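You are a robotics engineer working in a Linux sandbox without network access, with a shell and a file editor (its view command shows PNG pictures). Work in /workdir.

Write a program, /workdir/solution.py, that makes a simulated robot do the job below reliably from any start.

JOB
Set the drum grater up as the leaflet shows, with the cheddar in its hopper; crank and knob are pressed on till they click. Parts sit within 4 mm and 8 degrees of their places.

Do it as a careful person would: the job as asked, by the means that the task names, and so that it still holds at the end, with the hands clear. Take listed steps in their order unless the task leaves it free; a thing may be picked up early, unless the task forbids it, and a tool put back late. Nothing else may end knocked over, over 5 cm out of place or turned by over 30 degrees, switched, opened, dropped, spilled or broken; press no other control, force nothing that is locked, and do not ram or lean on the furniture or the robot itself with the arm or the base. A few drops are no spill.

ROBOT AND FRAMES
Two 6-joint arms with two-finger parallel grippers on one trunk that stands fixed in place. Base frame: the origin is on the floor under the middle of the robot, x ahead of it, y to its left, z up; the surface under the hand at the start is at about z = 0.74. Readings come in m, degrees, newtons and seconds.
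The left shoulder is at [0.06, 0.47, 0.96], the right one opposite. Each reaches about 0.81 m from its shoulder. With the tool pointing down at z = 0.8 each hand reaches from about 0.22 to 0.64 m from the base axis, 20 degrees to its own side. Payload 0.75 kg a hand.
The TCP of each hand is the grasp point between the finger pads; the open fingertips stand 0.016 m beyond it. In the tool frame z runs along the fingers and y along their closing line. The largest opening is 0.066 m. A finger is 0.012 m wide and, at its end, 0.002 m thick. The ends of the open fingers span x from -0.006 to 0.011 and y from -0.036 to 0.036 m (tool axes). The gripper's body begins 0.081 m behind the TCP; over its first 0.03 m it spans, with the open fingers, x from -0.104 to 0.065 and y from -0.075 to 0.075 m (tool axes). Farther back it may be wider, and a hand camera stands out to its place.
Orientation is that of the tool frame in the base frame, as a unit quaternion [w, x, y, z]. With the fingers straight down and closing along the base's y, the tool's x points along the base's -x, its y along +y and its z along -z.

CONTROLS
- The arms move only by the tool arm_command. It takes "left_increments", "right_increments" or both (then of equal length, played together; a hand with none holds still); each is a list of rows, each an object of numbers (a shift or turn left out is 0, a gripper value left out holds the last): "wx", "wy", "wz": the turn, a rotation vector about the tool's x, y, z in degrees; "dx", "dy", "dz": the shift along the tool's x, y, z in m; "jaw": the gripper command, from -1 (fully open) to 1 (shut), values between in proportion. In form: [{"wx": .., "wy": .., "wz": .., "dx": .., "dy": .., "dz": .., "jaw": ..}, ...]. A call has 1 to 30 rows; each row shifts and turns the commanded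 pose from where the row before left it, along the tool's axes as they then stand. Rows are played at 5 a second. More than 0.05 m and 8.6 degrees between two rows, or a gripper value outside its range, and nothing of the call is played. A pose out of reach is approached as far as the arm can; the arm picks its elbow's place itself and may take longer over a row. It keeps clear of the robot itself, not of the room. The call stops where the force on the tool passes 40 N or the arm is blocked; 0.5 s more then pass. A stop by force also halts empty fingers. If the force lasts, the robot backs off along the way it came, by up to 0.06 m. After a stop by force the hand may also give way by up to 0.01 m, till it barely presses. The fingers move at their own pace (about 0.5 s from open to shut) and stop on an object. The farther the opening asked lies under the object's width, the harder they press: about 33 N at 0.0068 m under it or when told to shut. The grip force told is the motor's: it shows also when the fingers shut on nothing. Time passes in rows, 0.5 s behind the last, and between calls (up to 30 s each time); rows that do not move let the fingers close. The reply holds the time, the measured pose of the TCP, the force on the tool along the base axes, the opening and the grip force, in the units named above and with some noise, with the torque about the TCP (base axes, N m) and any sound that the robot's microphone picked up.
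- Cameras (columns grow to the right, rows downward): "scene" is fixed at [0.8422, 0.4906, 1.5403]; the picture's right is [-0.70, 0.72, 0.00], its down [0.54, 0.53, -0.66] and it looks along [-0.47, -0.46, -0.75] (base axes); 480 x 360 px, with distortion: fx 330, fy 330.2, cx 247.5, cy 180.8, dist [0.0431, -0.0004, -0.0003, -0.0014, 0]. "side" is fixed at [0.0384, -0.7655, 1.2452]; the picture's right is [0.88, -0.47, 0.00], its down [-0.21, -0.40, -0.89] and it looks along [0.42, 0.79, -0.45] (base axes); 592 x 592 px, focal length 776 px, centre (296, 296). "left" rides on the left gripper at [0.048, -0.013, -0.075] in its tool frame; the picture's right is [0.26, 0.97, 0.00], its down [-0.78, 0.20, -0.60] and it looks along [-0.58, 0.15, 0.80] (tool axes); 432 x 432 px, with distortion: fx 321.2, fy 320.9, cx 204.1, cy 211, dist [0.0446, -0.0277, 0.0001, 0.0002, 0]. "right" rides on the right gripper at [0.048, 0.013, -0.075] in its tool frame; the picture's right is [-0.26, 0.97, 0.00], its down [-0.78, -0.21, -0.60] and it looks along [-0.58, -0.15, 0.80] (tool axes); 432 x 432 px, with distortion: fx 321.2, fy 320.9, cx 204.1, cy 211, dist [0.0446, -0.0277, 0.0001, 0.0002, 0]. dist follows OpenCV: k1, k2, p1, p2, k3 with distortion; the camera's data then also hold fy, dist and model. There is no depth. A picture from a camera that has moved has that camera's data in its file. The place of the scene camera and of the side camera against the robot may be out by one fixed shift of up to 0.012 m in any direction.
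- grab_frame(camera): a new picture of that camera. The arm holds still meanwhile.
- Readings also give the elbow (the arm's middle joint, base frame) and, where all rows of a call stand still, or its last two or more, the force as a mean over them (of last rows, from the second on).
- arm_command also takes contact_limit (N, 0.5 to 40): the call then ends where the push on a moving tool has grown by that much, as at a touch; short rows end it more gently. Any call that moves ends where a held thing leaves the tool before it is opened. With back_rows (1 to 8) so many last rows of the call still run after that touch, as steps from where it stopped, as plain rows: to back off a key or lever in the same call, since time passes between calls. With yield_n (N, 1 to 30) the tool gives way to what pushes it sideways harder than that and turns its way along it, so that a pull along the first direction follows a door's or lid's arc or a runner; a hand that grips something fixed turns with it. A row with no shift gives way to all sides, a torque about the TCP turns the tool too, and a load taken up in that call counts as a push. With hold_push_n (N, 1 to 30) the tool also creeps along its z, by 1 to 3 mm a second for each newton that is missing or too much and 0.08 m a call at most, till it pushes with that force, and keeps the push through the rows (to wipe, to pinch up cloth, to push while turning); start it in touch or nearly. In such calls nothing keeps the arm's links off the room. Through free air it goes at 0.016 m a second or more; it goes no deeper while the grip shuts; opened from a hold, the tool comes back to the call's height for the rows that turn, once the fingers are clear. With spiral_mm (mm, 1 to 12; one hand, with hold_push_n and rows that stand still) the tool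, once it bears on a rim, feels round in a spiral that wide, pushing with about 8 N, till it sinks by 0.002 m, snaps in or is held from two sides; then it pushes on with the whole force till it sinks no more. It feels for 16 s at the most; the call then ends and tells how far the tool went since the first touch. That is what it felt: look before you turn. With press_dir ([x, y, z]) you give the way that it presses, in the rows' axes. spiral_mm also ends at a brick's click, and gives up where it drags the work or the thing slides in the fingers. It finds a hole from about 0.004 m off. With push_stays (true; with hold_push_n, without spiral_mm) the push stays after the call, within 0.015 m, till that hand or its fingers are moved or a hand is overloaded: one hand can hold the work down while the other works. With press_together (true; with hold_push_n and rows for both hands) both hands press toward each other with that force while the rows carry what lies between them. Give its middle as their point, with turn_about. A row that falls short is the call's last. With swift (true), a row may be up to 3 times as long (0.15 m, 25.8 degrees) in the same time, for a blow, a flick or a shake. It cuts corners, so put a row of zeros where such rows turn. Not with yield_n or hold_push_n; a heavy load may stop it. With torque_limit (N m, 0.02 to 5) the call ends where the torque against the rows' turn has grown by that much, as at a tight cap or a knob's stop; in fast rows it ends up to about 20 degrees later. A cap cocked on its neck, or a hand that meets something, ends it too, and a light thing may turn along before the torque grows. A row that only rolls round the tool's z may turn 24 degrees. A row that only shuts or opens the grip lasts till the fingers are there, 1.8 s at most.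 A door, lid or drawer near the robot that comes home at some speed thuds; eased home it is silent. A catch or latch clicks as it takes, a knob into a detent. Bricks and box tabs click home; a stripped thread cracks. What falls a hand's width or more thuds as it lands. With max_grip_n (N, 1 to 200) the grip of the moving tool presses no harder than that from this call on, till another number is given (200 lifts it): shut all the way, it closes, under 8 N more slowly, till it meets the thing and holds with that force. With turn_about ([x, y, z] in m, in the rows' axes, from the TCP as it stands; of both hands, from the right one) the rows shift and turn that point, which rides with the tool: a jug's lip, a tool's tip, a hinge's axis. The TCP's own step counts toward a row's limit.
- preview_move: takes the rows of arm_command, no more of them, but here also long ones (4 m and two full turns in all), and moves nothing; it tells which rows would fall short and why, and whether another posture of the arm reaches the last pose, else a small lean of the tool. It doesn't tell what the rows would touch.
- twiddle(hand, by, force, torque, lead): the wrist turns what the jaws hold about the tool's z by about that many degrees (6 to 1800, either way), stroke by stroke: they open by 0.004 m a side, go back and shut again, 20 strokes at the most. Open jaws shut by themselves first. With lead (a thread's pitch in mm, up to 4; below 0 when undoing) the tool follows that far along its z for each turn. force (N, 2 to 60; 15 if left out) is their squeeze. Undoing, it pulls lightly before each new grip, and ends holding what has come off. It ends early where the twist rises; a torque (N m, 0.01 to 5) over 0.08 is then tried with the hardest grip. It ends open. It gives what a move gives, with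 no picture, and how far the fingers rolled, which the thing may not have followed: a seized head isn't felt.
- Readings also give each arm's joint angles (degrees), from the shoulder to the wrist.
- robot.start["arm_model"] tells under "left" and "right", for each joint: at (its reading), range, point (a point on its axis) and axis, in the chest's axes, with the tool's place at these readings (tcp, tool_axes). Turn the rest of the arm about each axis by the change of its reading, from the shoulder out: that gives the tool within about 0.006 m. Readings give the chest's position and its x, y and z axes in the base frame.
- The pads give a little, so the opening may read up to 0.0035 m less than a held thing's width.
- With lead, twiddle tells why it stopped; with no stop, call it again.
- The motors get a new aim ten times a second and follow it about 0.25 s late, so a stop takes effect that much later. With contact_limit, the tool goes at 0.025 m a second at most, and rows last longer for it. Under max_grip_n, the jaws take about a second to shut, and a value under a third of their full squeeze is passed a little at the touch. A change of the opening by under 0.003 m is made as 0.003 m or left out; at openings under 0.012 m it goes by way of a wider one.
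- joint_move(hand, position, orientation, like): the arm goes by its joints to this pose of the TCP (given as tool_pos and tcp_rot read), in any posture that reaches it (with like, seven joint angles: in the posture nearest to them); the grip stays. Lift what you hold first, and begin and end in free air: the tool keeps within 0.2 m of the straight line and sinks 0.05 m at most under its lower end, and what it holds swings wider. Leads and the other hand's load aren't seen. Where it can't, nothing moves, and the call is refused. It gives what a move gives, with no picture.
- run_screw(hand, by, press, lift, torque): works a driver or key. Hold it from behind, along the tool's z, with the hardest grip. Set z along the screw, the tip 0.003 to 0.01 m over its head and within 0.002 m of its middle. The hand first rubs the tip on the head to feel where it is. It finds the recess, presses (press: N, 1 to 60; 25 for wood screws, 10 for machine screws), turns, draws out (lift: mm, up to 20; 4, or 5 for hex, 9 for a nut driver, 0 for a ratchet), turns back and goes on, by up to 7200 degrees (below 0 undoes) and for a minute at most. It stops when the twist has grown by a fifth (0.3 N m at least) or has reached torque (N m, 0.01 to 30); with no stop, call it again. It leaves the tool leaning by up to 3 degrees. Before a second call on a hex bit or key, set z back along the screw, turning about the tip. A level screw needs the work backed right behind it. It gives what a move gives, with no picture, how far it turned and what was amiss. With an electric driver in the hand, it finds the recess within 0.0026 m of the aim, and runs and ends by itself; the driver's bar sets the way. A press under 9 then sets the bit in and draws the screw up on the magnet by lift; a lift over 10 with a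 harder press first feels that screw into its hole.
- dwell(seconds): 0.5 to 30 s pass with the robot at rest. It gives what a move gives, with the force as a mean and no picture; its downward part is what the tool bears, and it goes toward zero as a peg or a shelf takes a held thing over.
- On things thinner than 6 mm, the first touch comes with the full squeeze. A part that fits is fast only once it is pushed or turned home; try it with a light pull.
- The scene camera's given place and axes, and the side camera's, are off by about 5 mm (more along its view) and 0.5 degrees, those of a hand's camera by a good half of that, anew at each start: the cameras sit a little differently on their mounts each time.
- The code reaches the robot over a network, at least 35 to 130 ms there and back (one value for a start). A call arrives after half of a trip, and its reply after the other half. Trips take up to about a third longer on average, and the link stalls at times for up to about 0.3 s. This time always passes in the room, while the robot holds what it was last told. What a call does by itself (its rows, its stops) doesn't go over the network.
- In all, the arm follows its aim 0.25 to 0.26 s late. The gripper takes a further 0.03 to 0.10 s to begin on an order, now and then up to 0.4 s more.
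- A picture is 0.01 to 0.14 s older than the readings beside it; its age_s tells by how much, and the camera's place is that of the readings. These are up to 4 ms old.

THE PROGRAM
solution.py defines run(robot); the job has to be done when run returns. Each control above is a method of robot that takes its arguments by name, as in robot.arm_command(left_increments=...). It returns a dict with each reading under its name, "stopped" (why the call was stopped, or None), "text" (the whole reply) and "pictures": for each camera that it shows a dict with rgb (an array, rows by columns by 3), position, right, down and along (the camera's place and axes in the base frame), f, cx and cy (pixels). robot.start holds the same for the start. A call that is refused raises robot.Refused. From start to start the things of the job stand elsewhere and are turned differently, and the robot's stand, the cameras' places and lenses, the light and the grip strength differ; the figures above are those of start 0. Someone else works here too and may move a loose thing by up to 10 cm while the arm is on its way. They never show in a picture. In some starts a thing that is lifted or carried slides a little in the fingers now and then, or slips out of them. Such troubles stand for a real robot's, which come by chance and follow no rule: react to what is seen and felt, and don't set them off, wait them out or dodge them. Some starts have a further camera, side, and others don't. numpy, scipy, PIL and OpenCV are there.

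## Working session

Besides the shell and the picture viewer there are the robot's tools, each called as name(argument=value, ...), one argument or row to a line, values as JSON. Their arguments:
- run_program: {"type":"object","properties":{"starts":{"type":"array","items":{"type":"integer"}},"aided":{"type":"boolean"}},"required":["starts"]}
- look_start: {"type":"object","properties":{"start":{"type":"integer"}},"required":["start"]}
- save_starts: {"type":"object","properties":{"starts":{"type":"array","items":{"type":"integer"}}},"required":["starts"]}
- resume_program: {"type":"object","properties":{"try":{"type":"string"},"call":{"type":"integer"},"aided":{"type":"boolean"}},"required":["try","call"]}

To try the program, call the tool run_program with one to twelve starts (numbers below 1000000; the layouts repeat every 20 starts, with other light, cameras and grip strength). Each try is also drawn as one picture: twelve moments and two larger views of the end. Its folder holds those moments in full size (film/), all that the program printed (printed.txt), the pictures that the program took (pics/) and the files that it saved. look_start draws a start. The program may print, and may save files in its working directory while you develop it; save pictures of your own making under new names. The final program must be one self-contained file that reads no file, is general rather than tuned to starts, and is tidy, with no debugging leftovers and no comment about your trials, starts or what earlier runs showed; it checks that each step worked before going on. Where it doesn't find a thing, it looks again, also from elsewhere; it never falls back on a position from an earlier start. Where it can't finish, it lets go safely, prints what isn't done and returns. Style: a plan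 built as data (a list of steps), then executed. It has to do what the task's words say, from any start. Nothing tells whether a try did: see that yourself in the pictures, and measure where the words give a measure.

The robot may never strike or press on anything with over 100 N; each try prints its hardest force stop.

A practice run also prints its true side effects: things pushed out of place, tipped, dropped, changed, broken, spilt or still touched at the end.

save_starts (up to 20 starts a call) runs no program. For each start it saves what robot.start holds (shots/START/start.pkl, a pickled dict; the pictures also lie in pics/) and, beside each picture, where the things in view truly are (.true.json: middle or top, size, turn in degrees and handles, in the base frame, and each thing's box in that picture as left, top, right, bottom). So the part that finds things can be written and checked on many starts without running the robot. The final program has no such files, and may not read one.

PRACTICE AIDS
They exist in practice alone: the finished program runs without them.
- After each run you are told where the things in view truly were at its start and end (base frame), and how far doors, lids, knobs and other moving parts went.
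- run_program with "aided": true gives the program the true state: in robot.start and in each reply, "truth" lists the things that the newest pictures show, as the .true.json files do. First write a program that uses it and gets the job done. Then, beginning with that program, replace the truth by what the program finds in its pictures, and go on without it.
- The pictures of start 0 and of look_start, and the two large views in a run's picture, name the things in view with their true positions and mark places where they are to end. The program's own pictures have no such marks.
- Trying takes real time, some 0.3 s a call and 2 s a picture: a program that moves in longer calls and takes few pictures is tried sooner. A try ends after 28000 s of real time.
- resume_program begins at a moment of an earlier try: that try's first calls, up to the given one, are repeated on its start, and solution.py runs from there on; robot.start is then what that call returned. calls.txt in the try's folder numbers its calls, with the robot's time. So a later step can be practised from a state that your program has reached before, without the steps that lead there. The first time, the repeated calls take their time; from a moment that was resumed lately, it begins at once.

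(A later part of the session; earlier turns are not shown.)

```bash
cd /workdir && cat src/h_plan.py src/i_grasp.py
```

```text
# ---------------------------------------------------------------- keeping clear

def body_cloud(shape):
    return np.vstack([shape.corners, shape.edge, shape.skin])


BODY = Shape(wedge(BLACK, (-32, 30, -75, 75, -125), (-32, 30, -75, 75, -81)),
             wedge(BLACK, (30, 66, -26, 26, -104), (40, 66, -26, 26, -66)),
             wedge(BLACK, (-104, -30, -23, 23, -158), (-104, -55, -23, 23, -102)),
             wedge(BLACK, (-34, 34, -32, 32, -225), (-34, 34, -32, 32, -125)), spacing=12)
JAW = Shape(wedge(BLACK, (-23, 21, 5.4, 26, -45), (-1.5, 8.4, 0, 2, 16.5)),
            wedge(BLACK, (-30, 32, 2, 32, -81), (-24, 30, 4, 28, -43)), spacing=5)
BODY_CLOUD, JAW_CLOUD = body_cloud(BODY), np.vstack([body_cloud(JAW), FINGER.edge[FINGER.edge[:, 2] > 4 * MM]])
EASEL = Shape(wedge(PAPER, (-101, 100, -216, 216, 0), (51, 60, -216, 216, 268)), spacing=50)
STAND = Shape(Piece(BLACK, circle(260, 16), circle(260, 16), -600, 600, (750, 40), 1), block(BLACK, 290, 220, 700, 1500, (-55, 0)),
              block(BLACK, 200, 220, 700, 1000, (60, 470)), block(BLACK, 200, 220, 700, 1000, (60, -470)), spacing=200)
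TIP = np.array([3.45, 0, 13.5]) * MM
HOME = np.radians([20, -25, 105, 0, 85, 0])


class Room:
    """What one arm has to keep clear of."""

    def __init__(self, belief, side, without=()):
        self.belief, self.side, self.limb = belief, side, None
        solids = {name: (EASEL if name == 'leaflet' else SHAPES[name], belief.pose(name))
                  for name in belief.things if name not in without and belief.carrier(name) != side}
        solids['stand'] = STAND, np.eye(4)
        if OTHER[side] not in without:
            q, gap, _ = belief.stances[OTHER[side]]
            tool = belief.tool_at(OTHER[side], q)
            solids.update(enumerate([(BODY, tool)] + [(JAW, T) for T in fingers(tool, gap)]))
            self.limb = cKDTree(np.linspace(*linkage(OTHER[side], q)[2][2:4], 16))
        self.solids = {name: (shape, inv(T), apply(T, shape.middle)) for name, (shape, T) in solids.items()}
        held = [apply(inv(belief.pose(side)) @ belief.pose(name), SHAPES[name].edge[::3])
                for name in belief.things if belief.carrier(name) == side and name not in without]
        self.load = np.vstack([np.zeros((0, 3))] + held)

    def distances(self, points, far=0.04, floor=True):
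        out = np.minimum(points[:, 2] - TABLE_TOP * floor, far)
        for shape, to_solid, centre in self.solids.values():
            near = np.flatnonzero(((points - centre) ** 2).sum(1) < (shape.radius + far) ** 2)
            if len(near):
                out[near] = np.minimum(out[near], shape.distance(apply(to_solid, points[near])))
        if self.limb:
            out = np.minimum(out, self.limb.query(points, distance_upper_bound=0.14)[0] - 0.045)
        return out

    def margin(self, tool, gap):
        """The fingers' and the load's least distance from anything; the gripper's body has to keep further off."""
        jaws = np.vstack([apply(T, JAW_CLOUD) for T in fingers(tool, gap)] + [apply(tool, self.load)])
        return min(self.distances(jaws).min(), self.distances(apply(tool, BODY_CLOUD)).min() - 6 * MM)

    def margin_at(self, q, gap):
        forearm = self.distances(np.linspace(*linkage(self.side, q)[2][2:4], 10), 0.09).min() - 0.05
        return min(forearm, self.margin(self.belief.tool_at(self.side, q), gap))

    def in_sight(self, eye, points, without=()):
        seen = np.ones(len(points), bool)
        for name, (shape, to_solid, _) in self.solids.items():
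            if name not in without:
                seen &= ~shape.hides(apply(to_solid, eye), apply(to_solid, points))
        return seen

    def route(self, start, goal, gap):
        """Joint waypoints from start to goal that keep well clear, as far as the two ends let them, or None."""
        ends = [(self.belief.tool_at(self.side, q), self.margin_at(q, gap)) for q in (start, goal)]

        def free(q):
            tool = self.belief.tool_at(self.side, q)
            wanted = min(margin - 2 * MM + 0.2 * max(apart(tool, T)[0] - 0.01, 0) for T, margin in ends)
            return self.margin_at(q, gap) > min(wanted, 0.025)

        def passable(a, b):
            count = int(np.abs(a - b) @ (0.6, 0.6, 0.4, 0.2, 0.2, 0.1) / 0.02) + 2
            return all(free(a + (b - a) * share) for share in RANDOM.permutation(np.linspace(0, 1, count)))

        def lifted(T, height):
            away = np.r_[RANDOM.normal(size=2) * height / 3, height] - T[:3, 2] * RANDOM.uniform(0, height)
            return self.belief.joints_for(self.side, moved(T, away))

        def length(path):
            return sum(np.linalg.norm((a - b) * (2, 2, 1.5, 1, 1, 0.7)) for a, b in zip(path, path[1:]))

        paths = [[start, goal]]
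        for height in np.repeat((0.03, 0.06, 0.1, 0.15, 0.22), 8):
            up, down = (lifted(T, height) for T, _ in ends)
            over = (start + goal) / 2 + RANDOM.normal(size=6) * height - (0, 3 * height, 0, 0, 0, 0)
            for between in ([up], [down], [over], [up, down], [up, over, down], [up, HOME, down]):
                if allowed(np.array(between)).all():
                    paths.append([start, *between, goal])
        for path in sorted(paths, key=length):
            if all(map(free, path[1:-1])) and all(passable(a, b) for a, b in zip(path, path[1:])):
                return path[1:]
        return None


def strain(q):
    """A cost that grows toward the stretched elbow, the straight wrist and the joints' limits."""
    room = np.minimum(q - LIMITS[:, 0], LIMITS[:, 1] - q) / np.radians([20, 15, 35, 30, 25, 20])
    return np.nan_to_num(2 * np.sum(np.maximum(1 - room, 0) ** 2, -1) + 0.1 * q[..., 3] ** 2, nan=np.inf)


def viewpoint(belief, side, points, distance, avoid=(), rise=45, prefer=None, without=()):
    """The cost and posture in which a hand's camera best sees some points, from another side than the eyes to avoid."""
    room, centre = Room(belief, side, [name for name in without if name in SIDES]), points.mean(0)
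    here, gap, _ = belief.stances[side]
    aim = frame(MOUNT[side][:3, 3], MOUNT[side][:3, :3] @ (0, -0.2, 1), Y)
    reach, height, bearing, roll = np.array(list(product((1, 1.3, 1.7), range(10, 90, 15), range(0, 360, 15), (-40, 0, 40)))).T
    R = Rotation.from_euler('ZYZ', np.c_[bearing, 90 + height, roll], degrees=True).as_matrix()
    ways = -R[:, :, 2]
    eyes = centre + ways * distance * reach[:, None]
    q = belief.joints_for(side, stacked(R, eyes) @ inv(aim))
    costs = (strain(q) + (reach - 1) + ((height - rise) / 45) ** 2 + 0.2 * np.abs(np.nan_to_num(q) - here).max(1)
             + sum(4 * np.maximum(np.abs(ways @ unit(eye - centre)) - 0.4, 0) ** 2 for eye in avoid)
             + (0 if prefer is None else 2 * (1 - np.abs(ways @ prefer))))
    best = (np.inf, None)
    for k in np.argsort(costs):
        if costs[k] < best[0] and room.margin_at(q[k], gap if len(room.load) else OPEN) > 0.028:
            cost = costs[k] + 4 * (1 - room.in_sight(eyes[k], points, without).mean())
            best = min(best, (cost, q[k]), key=lambda pair: pair[0])
    return best


def travel(rig, side, q, gap=None):
    """Takes an arm to a posture by a clear way; an idle other arm that is in the way goes home first."""
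    belief, arm, other = rig.belief, rig.arms[side], OTHER[side]
    if np.isnan(q).any():
        raise Trouble('the place is out of reach')
    width, room = max(arm.gap, gap or 0), Room(belief, side)
    crowded = room.margin_at(q, width) < min(Room(belief, side, [other]).margin_at(q, width), 0.025)
    path = None if crowded else room.route(arm.q, q, width)
    if path is None and not belief.load(other) and np.abs(rig.arms[other].q - HOME).max() > 0.1:
        way_home = Room(belief, other).route(rig.arms[other].q, HOME, rig.arms[other].gap)
        if way_home:
            rig.follow(other, way_home)
            path = Room(belief, side).route(arm.q, q, width)
    if path is None:
        raise Trouble('no clear way was found')
    rig.follow(side, path, gap=gap)


# ---------------------------------------------------------------- grips and seats

Pinch = namedtuple('Pinch', 'at axis width cost seats', defaults=(0, True))
Grasp = namedtuple('Grasp', 'tool width cost seats')
Move = namedtuple('Move', 'side grasp start end final')
Seat = namedtuple('Seat', 'on pose out depth play nose left', defaults=((0, 0, 0), 0))
BACK_OFF, HOVER, LIFT = 0.045, 0.016, 0.03

# Where the fingertips may close on a part (mm in its own frame), along which line, and whether it can be seated so.
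PINCHES = {
    'base': [Pinch((40, 0, 21), X, 41), Pinch((40, 0, 21), Y, 41)],
    'bowl': [Pinch((42.8, 0, 33), rot(1, 7) @ X, 3.5)],
    'post': [Pinch((0, 0, 45), X, 32)],
    'barrel': [Pinch((0, 0, 80), Y, 48), Pinch((0, 0, 87), X, 48, 1.5), Pinch((0, 0, 9), X, 38, 1),
               Pinch((0, 0, 9), Y, 38, 1)],
    'drum': [Pinch((0, 0, 7), X, 58), Pinch((0, 0, 40), X, 50, 0.3, False)],
    'crank': [Pinch((-31, 0, 9.5), Y, 24), Pinch((0, 0, 5), Z, 10, 0, False), Pinch((31, 0, 19), X, 8, 0, False)],
    'knob': [Pinch((0, 0, 19), X, 24)],
    'hopper': [Pinch((0, 0, 31), X, 46)],
    'cheddar': [Pinch((0, 0, 33), X, 31.6), Pinch((0, 0, 21), X, 31.6)],
    'pusher': [Pinch((0, 0, 52), X, 22, 0.3), Pinch((0, 0, 29), X, 34)],
}

# A part's place on the one below it, the way out of it in the part's own frame, how deep it goes in from the first
# touch, its play when seated, the point of it that has to find the way in, and what is left when the hand has led it in.
SEATS = {
    'bowl': Seat('base', shift(-0.038, 0, 0.012), Z, 0.004, spread((1.2, 1.2, 0.2), (0.2, 0.2, 30))),
    'post': Seat('base', shift(0.040, 0, 0.012), Z, 0.022, spread((1.2, 1.2, 0.2), (0.2, 0.2, 3))),
    'barrel': Seat('post', shift(0, 0, 0.062), Z, 0.016, spread((1, 1, 0.2), (0.2, 0.2, 3))),
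    'drum': Seat('barrel', pose(rot(1, 90), (-0.049, 0, 0.050)), -Z, 0.068, spread((0.3, 0.3, 1), (0.3, 0.3, 4)),
                 (0, 0, 0.082)),
    'crank': Seat('drum', shift(0.031, 0, 0.094), Z, 0.013, spread(0.3, 0.5), (-0.031, 0, 0), 0.002),
    'knob': Seat('crank', shift(0.031, 0, 0.010), Z, 0.020, spread(0.3, (0.5, 0.5, 30)), left=0.004),
    'hopper': Seat('barrel', shift(0, 0, 0.082), Z, 0.010, spread((0.6, 0.6, 0.2), (0.2, 0.2, 1.5))),
    'cheddar': Seat('hopper', shift(0, 0, -0.008), Z, 0.060, spread((1.2, 1.2, 0.5), 2), left=0.038),
    'pusher': Seat('hopper', shift(0, 0, 0.034), Z, 0.018, spread((0.7, 0.7, 0.5), 2), left=0.005),
}
DRUM_SAG = 1.3 * MM


def opening(width):
    return min(width + 0.016, OPEN)


def tools_round(pinch, ways=(1, -1), step=10):
    across = np.cross(pinch.axis, X if pinch.axis[1] else Y)
    return [frame(np.array(pinch.at) * MM, across, way * pinch.axis) @ pose(hinge(1, angle * DEG)) @ shift(*-TIP)
            for way, angle in product(ways, range(0, 360, step))]


def tightness(margin, needed=1.5 * MM):
    return np.inf if margin < needed else (max(9 * MM - margin, 0) / (6 * MM)) ** 2


@lru_cache
def grasps(name):
    """The tool poses, in a part's frame, in which the fingers can come to close on it."""
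    found = []
    for pinch in PINCHES[name]:
        for tool in tools_round(pinch, (1,) if name in (*SQUARE, 'knob') else (1, -1)):
            hand = np.vstack([BODY_CLOUD] + [apply(T, JAW_CLOUD) for T in fingers(np.eye(4), opening(pinch.width * MM))])
            coming = np.vstack([apply(tool @ shift(0, 0, -back), hand) for back in (0, 0.01, 0.02, 0.03)])
            closed = np.vstack([apply(T, JAW_CLOUD) for T in fingers(tool, pinch.width * MM)])
            if SHAPES[name].distance(coming).min() > 3 * MM and SHAPES[name].distance(closed).min() > -1.5 * MM:
                found.append(Grasp(tool, pinch.width * MM, pinch.cost, pinch.seats))
    return found


def handiest(belief, name, options, sides, without=()):
    """The hand and the grasp, of those given, that best suit a thing where it is."""
    best = (np.inf,)
    for side in sides:
        room = Room(belief, side, (name, *without))
        for grasp in options:
            tools = np.array([belief.pose(name) @ grasp.tool @ shift(0, 0, -back) for back in (0, 0.02, BACK_OFF)])
            cost = strain(belief.joints_for(side, tools)).max()
            if cost < best[0]:
                cost += tightness(min(room.margin(T, opening(grasp.width)) for T in tools))
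                best = min(best, (cost, side, grasp), key=lambda option: option[0])
    if best[0] == np.inf:
        raise Trouble(f'there is no way to get at the {name}')
    say('handiest', name, best[:2], (belief.pose(name) @ best[2].tool)[:3, 2])  #DEV
    return best[1:]


def layovers(belief, name):
    """Poses at free spots in which a part may be put down on its way."""
    radius, area = SHAPES[name].radius, TABLE_GRID[::3, ::3].reshape(-1, 2)
    room = Room(belief, 'left', (name, 'right', *BOARDS))
    free = np.min([room.distances(np.c_[area, np.full(len(area), 0.77)], 0.15, floor=False) - 0.035,
                   beyond_slab('base', belief.pose('base'), area) - 0.04,
                   np.linalg.norm(area - workplace(belief)[:2, 3], axis=1) - 0.125]
                  + [np.abs(beyond_slab(board, belief.pose(board), area)) - 0.005 for board in BOARDS], 0) > radius
    area = area[free & belief.over_table(area, radius + 0.03)]
    wishes = [middle(name, belief.pose(name))[:2]] + [(x, y * sign) for x, y in ((0.34, 0.3), (0.42, 0.5)) for sign in (1, -1)]
    spots = {tuple(area[np.linalg.norm(area - wish, axis=1).argmin()]) for wish in wishes if len(area)}
    poses = []
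    for spot, rest in product(spots, RESTS[name][:2]):
        for yaw in range(0, 360 // len(twins(name)) * (1 + (name == 'cheddar')) if rest is UPRIGHT else 360, 30):
            T = pose(rot(2, yaw) @ rest)
            height = floor_under(belief, np.array([spot]))[0] - apply(T, SHAPES[name].corners)[:, 2].min()
            poses.append(moved(T, np.r_[spot - middle(name, T)[:2], height]))
    return poses


def workplace(belief):
    """Where the base is best worked on: between the boards and near the robot, turned as in the leaflet."""
    room = np.min([beyond_slab(board, belief.pose(board), TABLE_AREA) for board in BOARDS], 0)
    cost = (np.linalg.norm(TABLE_AREA - (0.385, 0.03), axis=1) + 5 * np.maximum(0.11 - room, 0)
            + ~belief.over_table(TABLE_AREA, 0.09))
    return on_table(*TABLE_AREA[cost.argmin()], -np.pi / 2)


def plan_move(belief, name, goals, out=LIFT * Z, held=None):
    """The first of the moves that bring a part most easily to one of its goals, or with none to a free spot.

    The places are joined by the grasps that suit both; a grasp is checked in full only once it is chosen.
    """
    holder, options, turns = belief.carrier(name), list(grasps(name)), np.array(twins(name, 15))
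    if holder:
        options.insert(0, Grasp(inv(belief.value[name]), belief.stances[holder].gap, 0, held.seats))
    places = np.array([belief.pose(name), *goals, *layovers(belief, name)])
    is_goal = (np.arange(len(places)) > 0) & (np.arange(len(places)) <= (len(goals) or np.inf))
    lifts = np.where(is_goal[:, None], out, LIFT * Z)
    tools = places[:, None, None] @ turns[:, None] @ np.array([grasp.tool for grasp in options])
    lowest = (tools[..., 2, :3] @ BODY.corners.T).min(-1) + tools[..., 2, 3]
    costs = np.stack([np.max([strain(belief.joints_for(side, T)) for T in
                              (tools, tools @ shift(0, 0, -BACK_OFF), moved(tools, lifts[:, None, None]))], 0)
                      + np.where(lowest < TABLE_TOP + 8 * MM, np.inf, [grasp.cost / 2 + 1.5 for grasp in options])
                      for side in SIDES], 2)
    costs[1:len(goals) + 1, ..., [not grasp.seats for grasp in options]] = np.inf
    checked = np.zeros(costs.shape, bool)
    if holder:
        costs[0], checked[0] = np.inf, True
        costs[0, 0, list(SIDES).index(holder), 0] = 0
    rooms = [Room(belief, side, (name, OTHER[side])) for side in SIDES]

    def links_of(place):
        return (best[place] + best).reshape(len(best), -1).min(1)

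    best = costs.min(1)
    links = np.array([links_of(place) for place in range(len(places))])
    for _ in range(1500):
        totals, before = dijkstra(np.where(np.isinf(links), 0, links), indices=0, return_predecessors=True)
        chain = [np.where(is_goal, totals, np.inf).argmin()]
        if chain == [0]:
            break
        while chain[0]:
            chain.insert(0, before[chain[0]])
        legs = []
        for a, b in zip(chain, chain[1:]):
            hand, k = np.unravel_index((best[a] + best[b]).argmin(), best.shape[1:])
            legs += [(place, costs[place, :, hand, k].argmin(), hand, k) for place in (a, b)]
        if all(checked[leg] for leg in legs):
            (_, first, hand, k), (place, second, _, _) = legs[:2]
            say('plan', name, chain, list(SIDES)[hand], [round(costs[leg], 2) for leg in legs], 'tool', tools[0, first, k, :3, 2], tools[place, second, k, :3, 2], options[k].width)  #DEV
            return Move(list(SIDES)[hand], options[k], turns[first], places[place] @ turns[second], is_goal[place])
        for leg in {leg for leg in legs if not checked[leg]}:
            place, turn, hand, k = leg
            T, gap = tools[place, turn, k], opening(options[k].width)
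            margin = min(rooms[hand].margin(T, options[k].width),
                         *(rooms[hand].margin(U, gap) for U in (T, T @ shift(0, 0, -0.02), moved(T, lifts[place]))))
            costs[leg] += tightness(margin, -MM) if holder and k == 0 else tightness(margin)
            checked[leg], best[place] = True, costs[place].min(0)
            links[place] = links[:, place] = links_of(place)
    raise Trouble(f'there is no way to handle the {name}')
```

```bash
cd /workdir && cat src/j_see.py src/k_hand.py src/l_base.py
```

```text
# ---------------------------------------------------------------- looking about

# Postures from which each hand's camera covers its half of the table.
SURVEY = {
    'right': [(60, 7, 79, 0, 84, 40), (28, 18, 61, 12, 100, -47), (21, 38, 39, 1, 113, -120), (-5, 15, 69, 7, 106, -90),
              (30, -24, 107, 5, 89, 25)],
    'left': [(54, -5, 92, 2, 81, 35), (20, 12, 70, 13, 98, -55), (14, 32, 49, 1, 109, -127), (-14, 17, 67, 7, 107, -98),
             (14, -28, 110, 8, 91, 10)],
}
IN_PLANE = spread((1, 1, 0), (0, 0, 1))


def fair(name, match):
    """Whether the edges of a thing match a picture as they do where it truly is."""
    return match > (0.33 if name == 'hopper' else 0.48)


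def survey(rig):
    """Looks the table over with both hands, calibrates the arms and finds everything on it."""
    belief, views = rig.belief, []
    rig.follow('left', [HOME])
    for side, postures in SURVEY.items():
        for q in np.radians(postures):
            rig.follow(side, [q])
            views.append(rig.look(side))
        rig.follow(side, [HOME])
        rig.arms[side].gain = np.median([view.gain for view in views if view.side == side], 0)
    refine(belief, views, SIDES, (12, 6, 3, 1.5), learn=False)
    find_slabs(belief, views)
    refine(belief, views, [*SLABS, *SIDES], (2, 1), learn=False)
    find_leaflet(belief, views)
    find_table(belief, views)
    for name in RESTS:
        if find_part(belief, views, name) < 0.42:
            belief.drop(name)
            rig.doubtful.add(name)
    refine(belief, views, [*SLABS, *SIDES, *RESTS])
    for name in set(RESTS) - rig.doubtful:
        belief.loosen(name, spread(1, 2))
    DEV['W'] = align(belief, DEV['truth']) if DEV['truth'] else np.eye(4)  #DEV
    say('survey', rig.doubtful, dev_err(belief, RESTS))  #DEV


def take_bearings(rig, views, without=()):
    """Fixes the cameras against the things that still are where they were; notes those that are gone."""
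    belief = rig.belief
    names = [name for name in (*belief.things, *SIDES) if name not in ('leaflet', *without, *rig.doubtful)]
    trial = belief.copy()
    PRIOR[0] = belief.copy()  #DEV
    fits = refine(trial, views, names, (5, 2.5, 1.5, 1))
    misfits = [name for name, (match, size) in fits.items() if size and not fair(name, match) and name not in SIDES]
    say('  bearings', ' '.join(f'{n}:{m:.2f}/{s:.0f}' for n, (m, s) in fits.items() if s))  #DEV
    if misfits:
        refine(belief, views, set(names) - set(misfits), (5, 2.5, 1.5, 1))
    else:
        belief.value, belief.cov = trial.value, trial.cov
    rig.doubtful |= {name for name in misfits if not fair(name, 1.6 * fits[name][0]) and fits[name][1] > 12}


def track(rig, views, name, sigma, flips=()):
    """Follows a thing that may have moved by sigma, or may lie turned by one of the flips; tells whether it is seen."""
    belief = rig.belief
    T, centre = belief.pose(name), belief.pose(name) @ shift(*SHAPES[name].middle)
    trial = belief.copy()
    match, size = refine(trial, views, [name], (4, 2, 1))[name]
    if size < 4:
        return False
    search = Search(belief, views, name)
    found = search.near(T, belief.doubt(name, views[-1].camera, centre) + np.diag(sigma ** 2))[1]
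    poses = [found] + [U @ about(SHAPES[name].middle, R) for U in (found, trial.pose(name)) for R in flips]
    rival = belief.copy()
    rival_match = choose(rival, views, name, poses, np.minimum(sigma, spread(3, 4)), belief.parent[name])
    scores = search.rate(np.array([trial.pose(name), rival.pose(name)]), 1)
    say(f'  track {name} {match:.2f}/{size:.0f} rival {rival_match:.2f}', scores, delta(trial.pose(name), T) / spread(1, 1), np.array(offset(name, trial.pose(name), rival.pose(name))) * (1000, 1))  #DEV
    distance, angle = offset(name, trial.pose(name), rival.pose(name))
    if rival_match - match + (scores[1] - scores[0]) * (distance > 5 * MM or angle > 10) > 0.08:
        trial, (match, size) = rival, refine(rival, views, [name], (1.5, 1))[name]
    if fair(name, match):
        belief.names, belief.value, belief.cov = trial.names, trial.value, trial.cov
        rig.doubtful.discard(name)
    return fair(name, match)


def seated(belief, name):
    return name in SEATS and belief.parent.get(name) == SEATS[name].on


def shaken(belief, name, share=0.6):
    """A part of the grater and all below it may have shifted in their seats."""
    for part in belief.lineage(name):
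        if part == 'base' or seated(belief, part):
            belief.loosen(part, share * (SEATS[part].play if part in SEATS else IN_PLANE))


def observe(rig, sides, names=(), sigma=spread(2, 3)):
    """Looks with some hands at some things; returns those that are not seen near where they are believed to be."""
    views = [rig.look(side) for side in sides]
    riders = [name for name in rig.belief.things if set(rig.belief.lineage(name)) & set(names)]
    take_bearings(rig, views, riders)
    lost = [name for name in names if not track(rig, views, name, sigma)]
    dev_views(rig.belief, views, 'obs_' + '_'.join(names))  #DEV
    say(' observe', DEV['calls'], list(sides), 'lost', lost, dev_err(rig.belief, [SEATS[n].on for n in names if n in SEATS] + list(names)))  #DEV
    return lost


def look_at(rig, points, distance, views=(), **wishes):
    """Brings the handier camera to bear on some points, from another side than earlier views, and looks."""
    eyes = [rig.belief.pose(view.camera, view.stances)[:3, 3] for view in views]
    without = wishes.pop('without', ())
    options = {side: viewpoint(rig.belief, side, points, distance, eyes, without=(*without, OTHER[side]), **wishes)
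               for side in SIDES if not rig.belief.load(side)}
    side = min(options, key=lambda side: options[side][0] + np.linalg.norm(points[0] - SHOULDER[side]))
    if options[side][1] is None:
        raise Trouble('there is no place to look from')
    travel(rig, side, options[side][1], OPEN)
    return rig.look(side)


def examine(rig, name):
    """Looks closely from two sides at the place where a part is believed to be; tells whether it is there."""
    belief, views = rig.belief, []
    T = belief.pose(name)
    for rise in (35, 50):
        views.append(look_at(rig, apply(T, SHAPES[name].skin[:12]), 0.12 + SHAPES[name].radius, views, rise=rise,
                             prefer=T[:3, 2] if name == 'knob' and not views else None, without=[name]))
    take_bearings(rig, views, [name])
    flips = {'bowl': [], 'cheddar': [], 'barrel': [rot(2, 180)],
             'hopper': [UPTURNED] + [rot(axis, angle) for axis in (0, 1) for angle in (90, -90)]}.get(name, [UPTURNED])
    seen = track(rig, views, name, spread(3, 6), flips)
    if not seen and not seated(belief, name):
        near = np.linalg.norm(TABLE_AREA - middle(name, T)[:2], axis=1) < 0.05
        seen = find_part(belief, views, name, TABLE_AREA[near]) > 0.4 and track(rig, views, name, spread(3, 6), flips)
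    if seen:
        ground(belief, name)
    dev_views(belief, views, 'examine_' + name)  #DEV
    say(' examine', DEV['calls'], name, seen, dev_err(belief, [name]))  #DEV
    return seen


def locate(rig, name):
    """Makes sure of a loose part's pose; one that is not where it was is looked for nearby, then all over the table."""
    belief = rig.belief
    last = middle(name, belief.pose(name)) if name in belief else None
    if name not in rig.doubtful and examine(rig, name):
        return
    for nearby in (True, False, False)[last is None:]:
        belief.drop(name)
        rig.doubtful.add(name)
        views, area = [], TABLE_AREA
        if nearby:
            area = area[np.linalg.norm(area - last[:2], axis=1) < 0.16]
            for rise in (80, 55, 55):
                views.append(look_at(rig, np.array([[*last[:2], 0.78]]), 0.3, views, rise=rise))
        else:
            for side, postures in SURVEY.items():
                for q in np.radians(postures):
                    if Room(belief, side, [OTHER[side]]).margin_at(q, OPEN) > 0.02:
                        travel(rig, side, q, OPEN)
                        views.append(rig.look(side))
        take_bearings(rig, views)
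        for _ in range(2 if nearby else 4):
            if find_part(belief, views, name, area) > 0.15:
                area = area[np.linalg.norm(area - middle(name, belief.pose(name))[:2], axis=1) > 0.04]
                if examine(rig, name):
                    return
    belief.drop(name)
    raise Trouble(f'the {name} is nowhere in sight')


def find_slab(rig, name):
    """Looks down on the base or a board, which may have been moved."""
    belief, views = rig.belief, []
    for distance, rise, size in ((0.24, 65, 6), (0.33, 80, 50), (0.33, 55, 70)):
        views.append(look_at(rig, apply(belief.pose(name), SHAPES[name].skin[:12]), distance, views, rise=rise, without=[name]))
        take_bearings(rig, views[-1:], [other for other in belief.things if name in belief.lineage(other)])
        if track(rig, views, name, spread((size, size, 0.1), (0.02, 0.02, min(size, 20)))):
            dev_views(belief, views, name)  #DEV
            say(' slab', dev_err(belief, [name]))  #DEV
            return
    raise Trouble(f'the {name} is not in sight')


# ---------------------------------------------------------------- handling

GRIP_FORCE = {'cheddar': 5}


def tool_for(belief, name, T):
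    """The tool's pose that puts a held part at T."""
    return T @ inv(belief.value[name])


def back_off(rig, side, width):
    """Opens the fingers a little wider than a thing is, and draws them back."""
    rig.grip(side, opening(width))
    rig.slide(side, rig.belief.pose(side) @ shift(0, 0, -BACK_OFF))


def reach(rig, side, name, grasp):
    """Brings the open fingers round a thing, looking at it once more on the way."""
    belief = rig.belief
    planned = belief.pose(name) @ grasp.tool
    travel(rig, side, belief.joints_for(side, planned @ shift(0, 0, -BACK_OFF)), opening(grasp.width))
    lost = observe(rig, [side], [] if seated(belief, name) else [name], spread(2, 3) if name in RESTS else 2 * IN_PLANE)
    belief.relabel(name, min(twins(name, 1), key=lambda twin: apart(belief.pose(name) @ twin @ grasp.tool, planned)[1]))
    tool = belief.pose(name) @ grasp.tool
    if lost or apart(tool, planned)[0] > 0.012:
        rig.doubtful.add(name)
        raise Trouble(f'the {name} is no longer where it was')
    rig.slide(side, tool @ shift(0, 0, -0.025))
    rig.slide(side, tool)
    rig.steer(side, tool, tool @ shift(*TIP), spread(1.3, 1.5), 4)


def seize(rig, side, name, grasp):
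    reach(rig, side, name, grasp)
    rig.grip(side, 0, GRIP_FORCE.get(name, 200))
    say(' gripped', name, rig.arms[side].gap, grasp.width, DEV['grip'][side])  #DEV
    if not max(grasp.width - 4.5 * MM, 1.2 * MM) < rig.arms[side].gap < grasp.width + 2.5 * MM:
        back_off(rig, side, max(grasp.width, rig.arms[side].gap))
        raise Trouble(f'the fingers missed the {name}')


def pick(rig, name, move):
    """Takes a part up and sees how it lies between the fingers."""
    belief, side, grasp = rig.belief, move.side, move.grasp
    belief.relabel(name, move.start)
    seize(rig, side, name, grasp)
    # Closing centres the part between the fingers and squares it to them.
    belief.hang(name, side)
    tip, rig.grasps[side] = belief.pose(side) @ shift(*TIP), grasp
    off = delta(inv(tip) @ belief.pose(name) @ grasp.tool @ shift(*TIP), np.eye(4)) * (1, 0, 1, 0, 1, 0)
    belief.value[name] = shift(*TIP) @ nudged(np.eye(4), off) @ shift(*-TIP) @ inv(grasp.tool)
    belief.loosen(name, spread((1.2, 0.6, 1.2), (1.5, 3, 1.5)), tip)
    rig.slide(side, moved(belief.pose(side), LIFT * Z))
    check_hold(rig, name, [side])


def has_slipped(rig, side):
    """Whether a hand has lost its load, which is then taken to lie somewhere below."""
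    belief, name = rig.belief, rig.belief.load(side)
    if rig.arms[side].gap > 1.2 * MM:
        return False
    belief.hang(name, None)
    T = belief.pose(name)
    belief.value[name] = moved(T, Z * (BOARD_TOP - apply(T, SHAPES[name].corners)[:, 2].min()))
    rig.doubtful.add(name)
    return True


def check_hold(rig, name, sides):
    """Looks at a held part, which may have slid in the fingers or out of them; tells whether it is seen."""
    belief, side = rig.belief, rig.belief.carrier(name)
    if has_slipped(rig, side):
        raise Trouble(f'the {name} has slipped out of the fingers')
    belief.loosen(name, spread((0.6, 0.15, 0.6), (0.3, 1, 0.3)), belief.pose(side) @ shift(*TIP))
    return not observe(rig, sides, [name]) or not observe(rig, sides, [name], spread(6, 12))


def release(rig, name, parent):
    belief, side = rig.belief, rig.belief.carrier(name)
    rig.relax(side)
    belief.hang(name, parent)
    belief.loosen(name, spread(1.2, 2))
    back_off(rig, side, rig.arms[side].gap + 2 * MM)


def advance(rig, name, goal, out, beyond):
    """Leads a held part toward a goal and a little beyond; returns how far short of the goal it has stayed."""
    belief, side = rig.belief, rig.belief.carrier(name)
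    arm, path = rig.arms[side], rig.line(side, tool_for(belief, name, moved(goal, -out * beyond)))
    rig.send({side: arm.orders(paced(side, [arm.q, *path], 0.04))})
    miss = delta(belief.pose(name), goal)
    say('   advance', name, beyond, np.r_[miss[:3] @ goal[:3, :3], miss[3:] @ goal[:3, :3]] / spread(1, 1), arm.force)  #DEV
    return miss[:3] @ out


def set_down(rig, name, goal):
    belief, side = rig.belief, rig.belief.carrier(name)
    travel(rig, side, belief.joints_for(side, tool_for(belief, name, moved(goal, LIFT * Z))))
    check_hold(rig, name, [side])
    rig.slide(side, tool_for(belief, name, moved(goal, 0.008 * Z)))
    for beyond in (2 * MM, 5 * MM):
        if advance(rig, name, goal, Z, beyond) < 0.7 * MM:
            break
    release(rig, name, None)


def put_aside(rig, name):
    """Sets a held or loose part down at a free spot."""
    belief = rig.belief
    if not belief.carrier(name):
        locate(rig, name)
        pick(rig, name, plan_move(belief, name, []))
    set_down(rig, name, plan_move(belief, name, [], held=rig.grasps[belief.carrier(name)]).end)


# ---------------------------------------------------------------- the base

def plan_stroke(belief, goal):
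    """The hand, the grasp and the base's poses for the stroke that takes the base farthest toward a goal."""
    T = belief.pose('base')
    way = delta(goal, T) * (1, 1, 0, 0, 0, 1)
    count = int(max(np.linalg.norm(way[:3]) / 0.015, abs(way[5]) / (8 * DEG))) + 1
    poses = np.array([nudged(T, way * k / count) for k in range(count + 1)])
    options = []
    for side, grasp in product(SIDES, grasps('base')):
        tools = poses @ grasp.tool
        q = belief.joints_for(side, tools)
        costs = np.maximum(strain(q), strain(belief.joints_for(side, tools @ shift(0, 0, -BACK_OFF))))
        costs[1:][np.abs(np.diff(q, axis=0)).max(1) > 0.5] = np.inf
        costs = np.maximum.accumulate(costs) + 2 * tools[0, 2, 2] - 0.4 * np.arange(count + 1)
        options += [(costs[k], k, side, grasp) for k in range(1, count + 1) if costs[k] < np.inf and tools[0, 2, 2] < -0.5]
    rooms = {side: Room(belief, side, ('base', OTHER[side])) for side in SIDES}
    for _, k, side, grasp in sorted(options, key=lambda option: option[0]):
        if all(rooms[side].margin(U @ grasp.tool @ shift(0, 0, -back), opening(grasp.width)) > 6 * MM
               for U in poses[:k + 1] for back in (0, BACK_OFF)):
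            say('stroke', side, k, count, (T @ grasp.tool)[:3, 2], way / spread(1, 1))  #DEV
            return side, grasp, poses[:k + 1]
    raise Trouble('the base is out of reach')


def drag(rig, side, poses):
    """Pulls the gripped base through some poses; the arm is soft, so it is kept taut and led on from where it has got to."""
    belief, arm = rig.belief, rig.arms[side]
    belief.hang('base', side)
    for _ in range(2 * len(poses) + 8):
        here = belief.pose('base')
        left = delta(poses[-1], here) * (1, 1, 0, 0, 0, 1)
        steps = max(np.linalg.norm(left[:3]) / 0.012, abs(left[5]) / (6 * DEG))
        taut = arm.told - arm.q - lead(side, arm.q, 0)
        wrench = np.linalg.solve(jacobian(side, arm.q, here[:3, 3]).T, STIFFNESS * taut)
        say('   drag', left / spread(1, 1), delta(poses[-1], here)[2:5] / spread(1, 1)[2:5], np.degrees(taut), wrench, arm.force)  #DEV
        if steps < 0.7:
            break
        q = rig.line(side, tool_for(belief, 'base', nudged(here, left / max(steps, 1))))[-1]
        rig.send({side: np.linspace(arm.told, q + lead(side, q, 0) + 0.85 * taut, 4)[1:]})


def base_placed(rig, name):
    distance, angle = apart(workplace(rig.belief), rig.belief.pose(name))
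    return distance < 0.018 and angle < 8 or seated(rig.belief, 'post')


def in_the_way(belief):
    """The loose parts that the base would meet on its way to the workplace."""
    T = belief.pose('base')
    poses = [nudged(T, delta(workplace(belief), T) * share) for share in np.linspace(0, 1, 20)]
    clouds = {name: apply(belief.pose(name), SHAPES[name].edge) for name in RESTS if belief.parent.get(name, '') is None}
    return [name for name, cloud in clouds.items() if min(beyond_slab('base', U, cloud).min() for U in poses) < 4 * MM]


def place_base(rig, name):
    belief = rig.belief
    for other in [*filter(None, map(belief.load, SIDES)), *in_the_way(belief)]:
        put_aside(rig, other)
    for _ in range(6):
        if base_placed(rig, name):
            return
        side, grasp, poses = plan_stroke(belief, workplace(belief))
        seize(rig, side, name, grasp)
        try:
            drag(rig, side, poses)
        finally:
            T = belief.pose(name)
            belief.add(name, on_table(*T[:2, 3], np.arctan2(T[1, 0], T[0, 0])), spread((4, 4, 0.1), (0.02, 0.02, 4)))
            rig.relax(side)
            back_off(rig, side, OPEN)
            find_slab(rig, name)
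```

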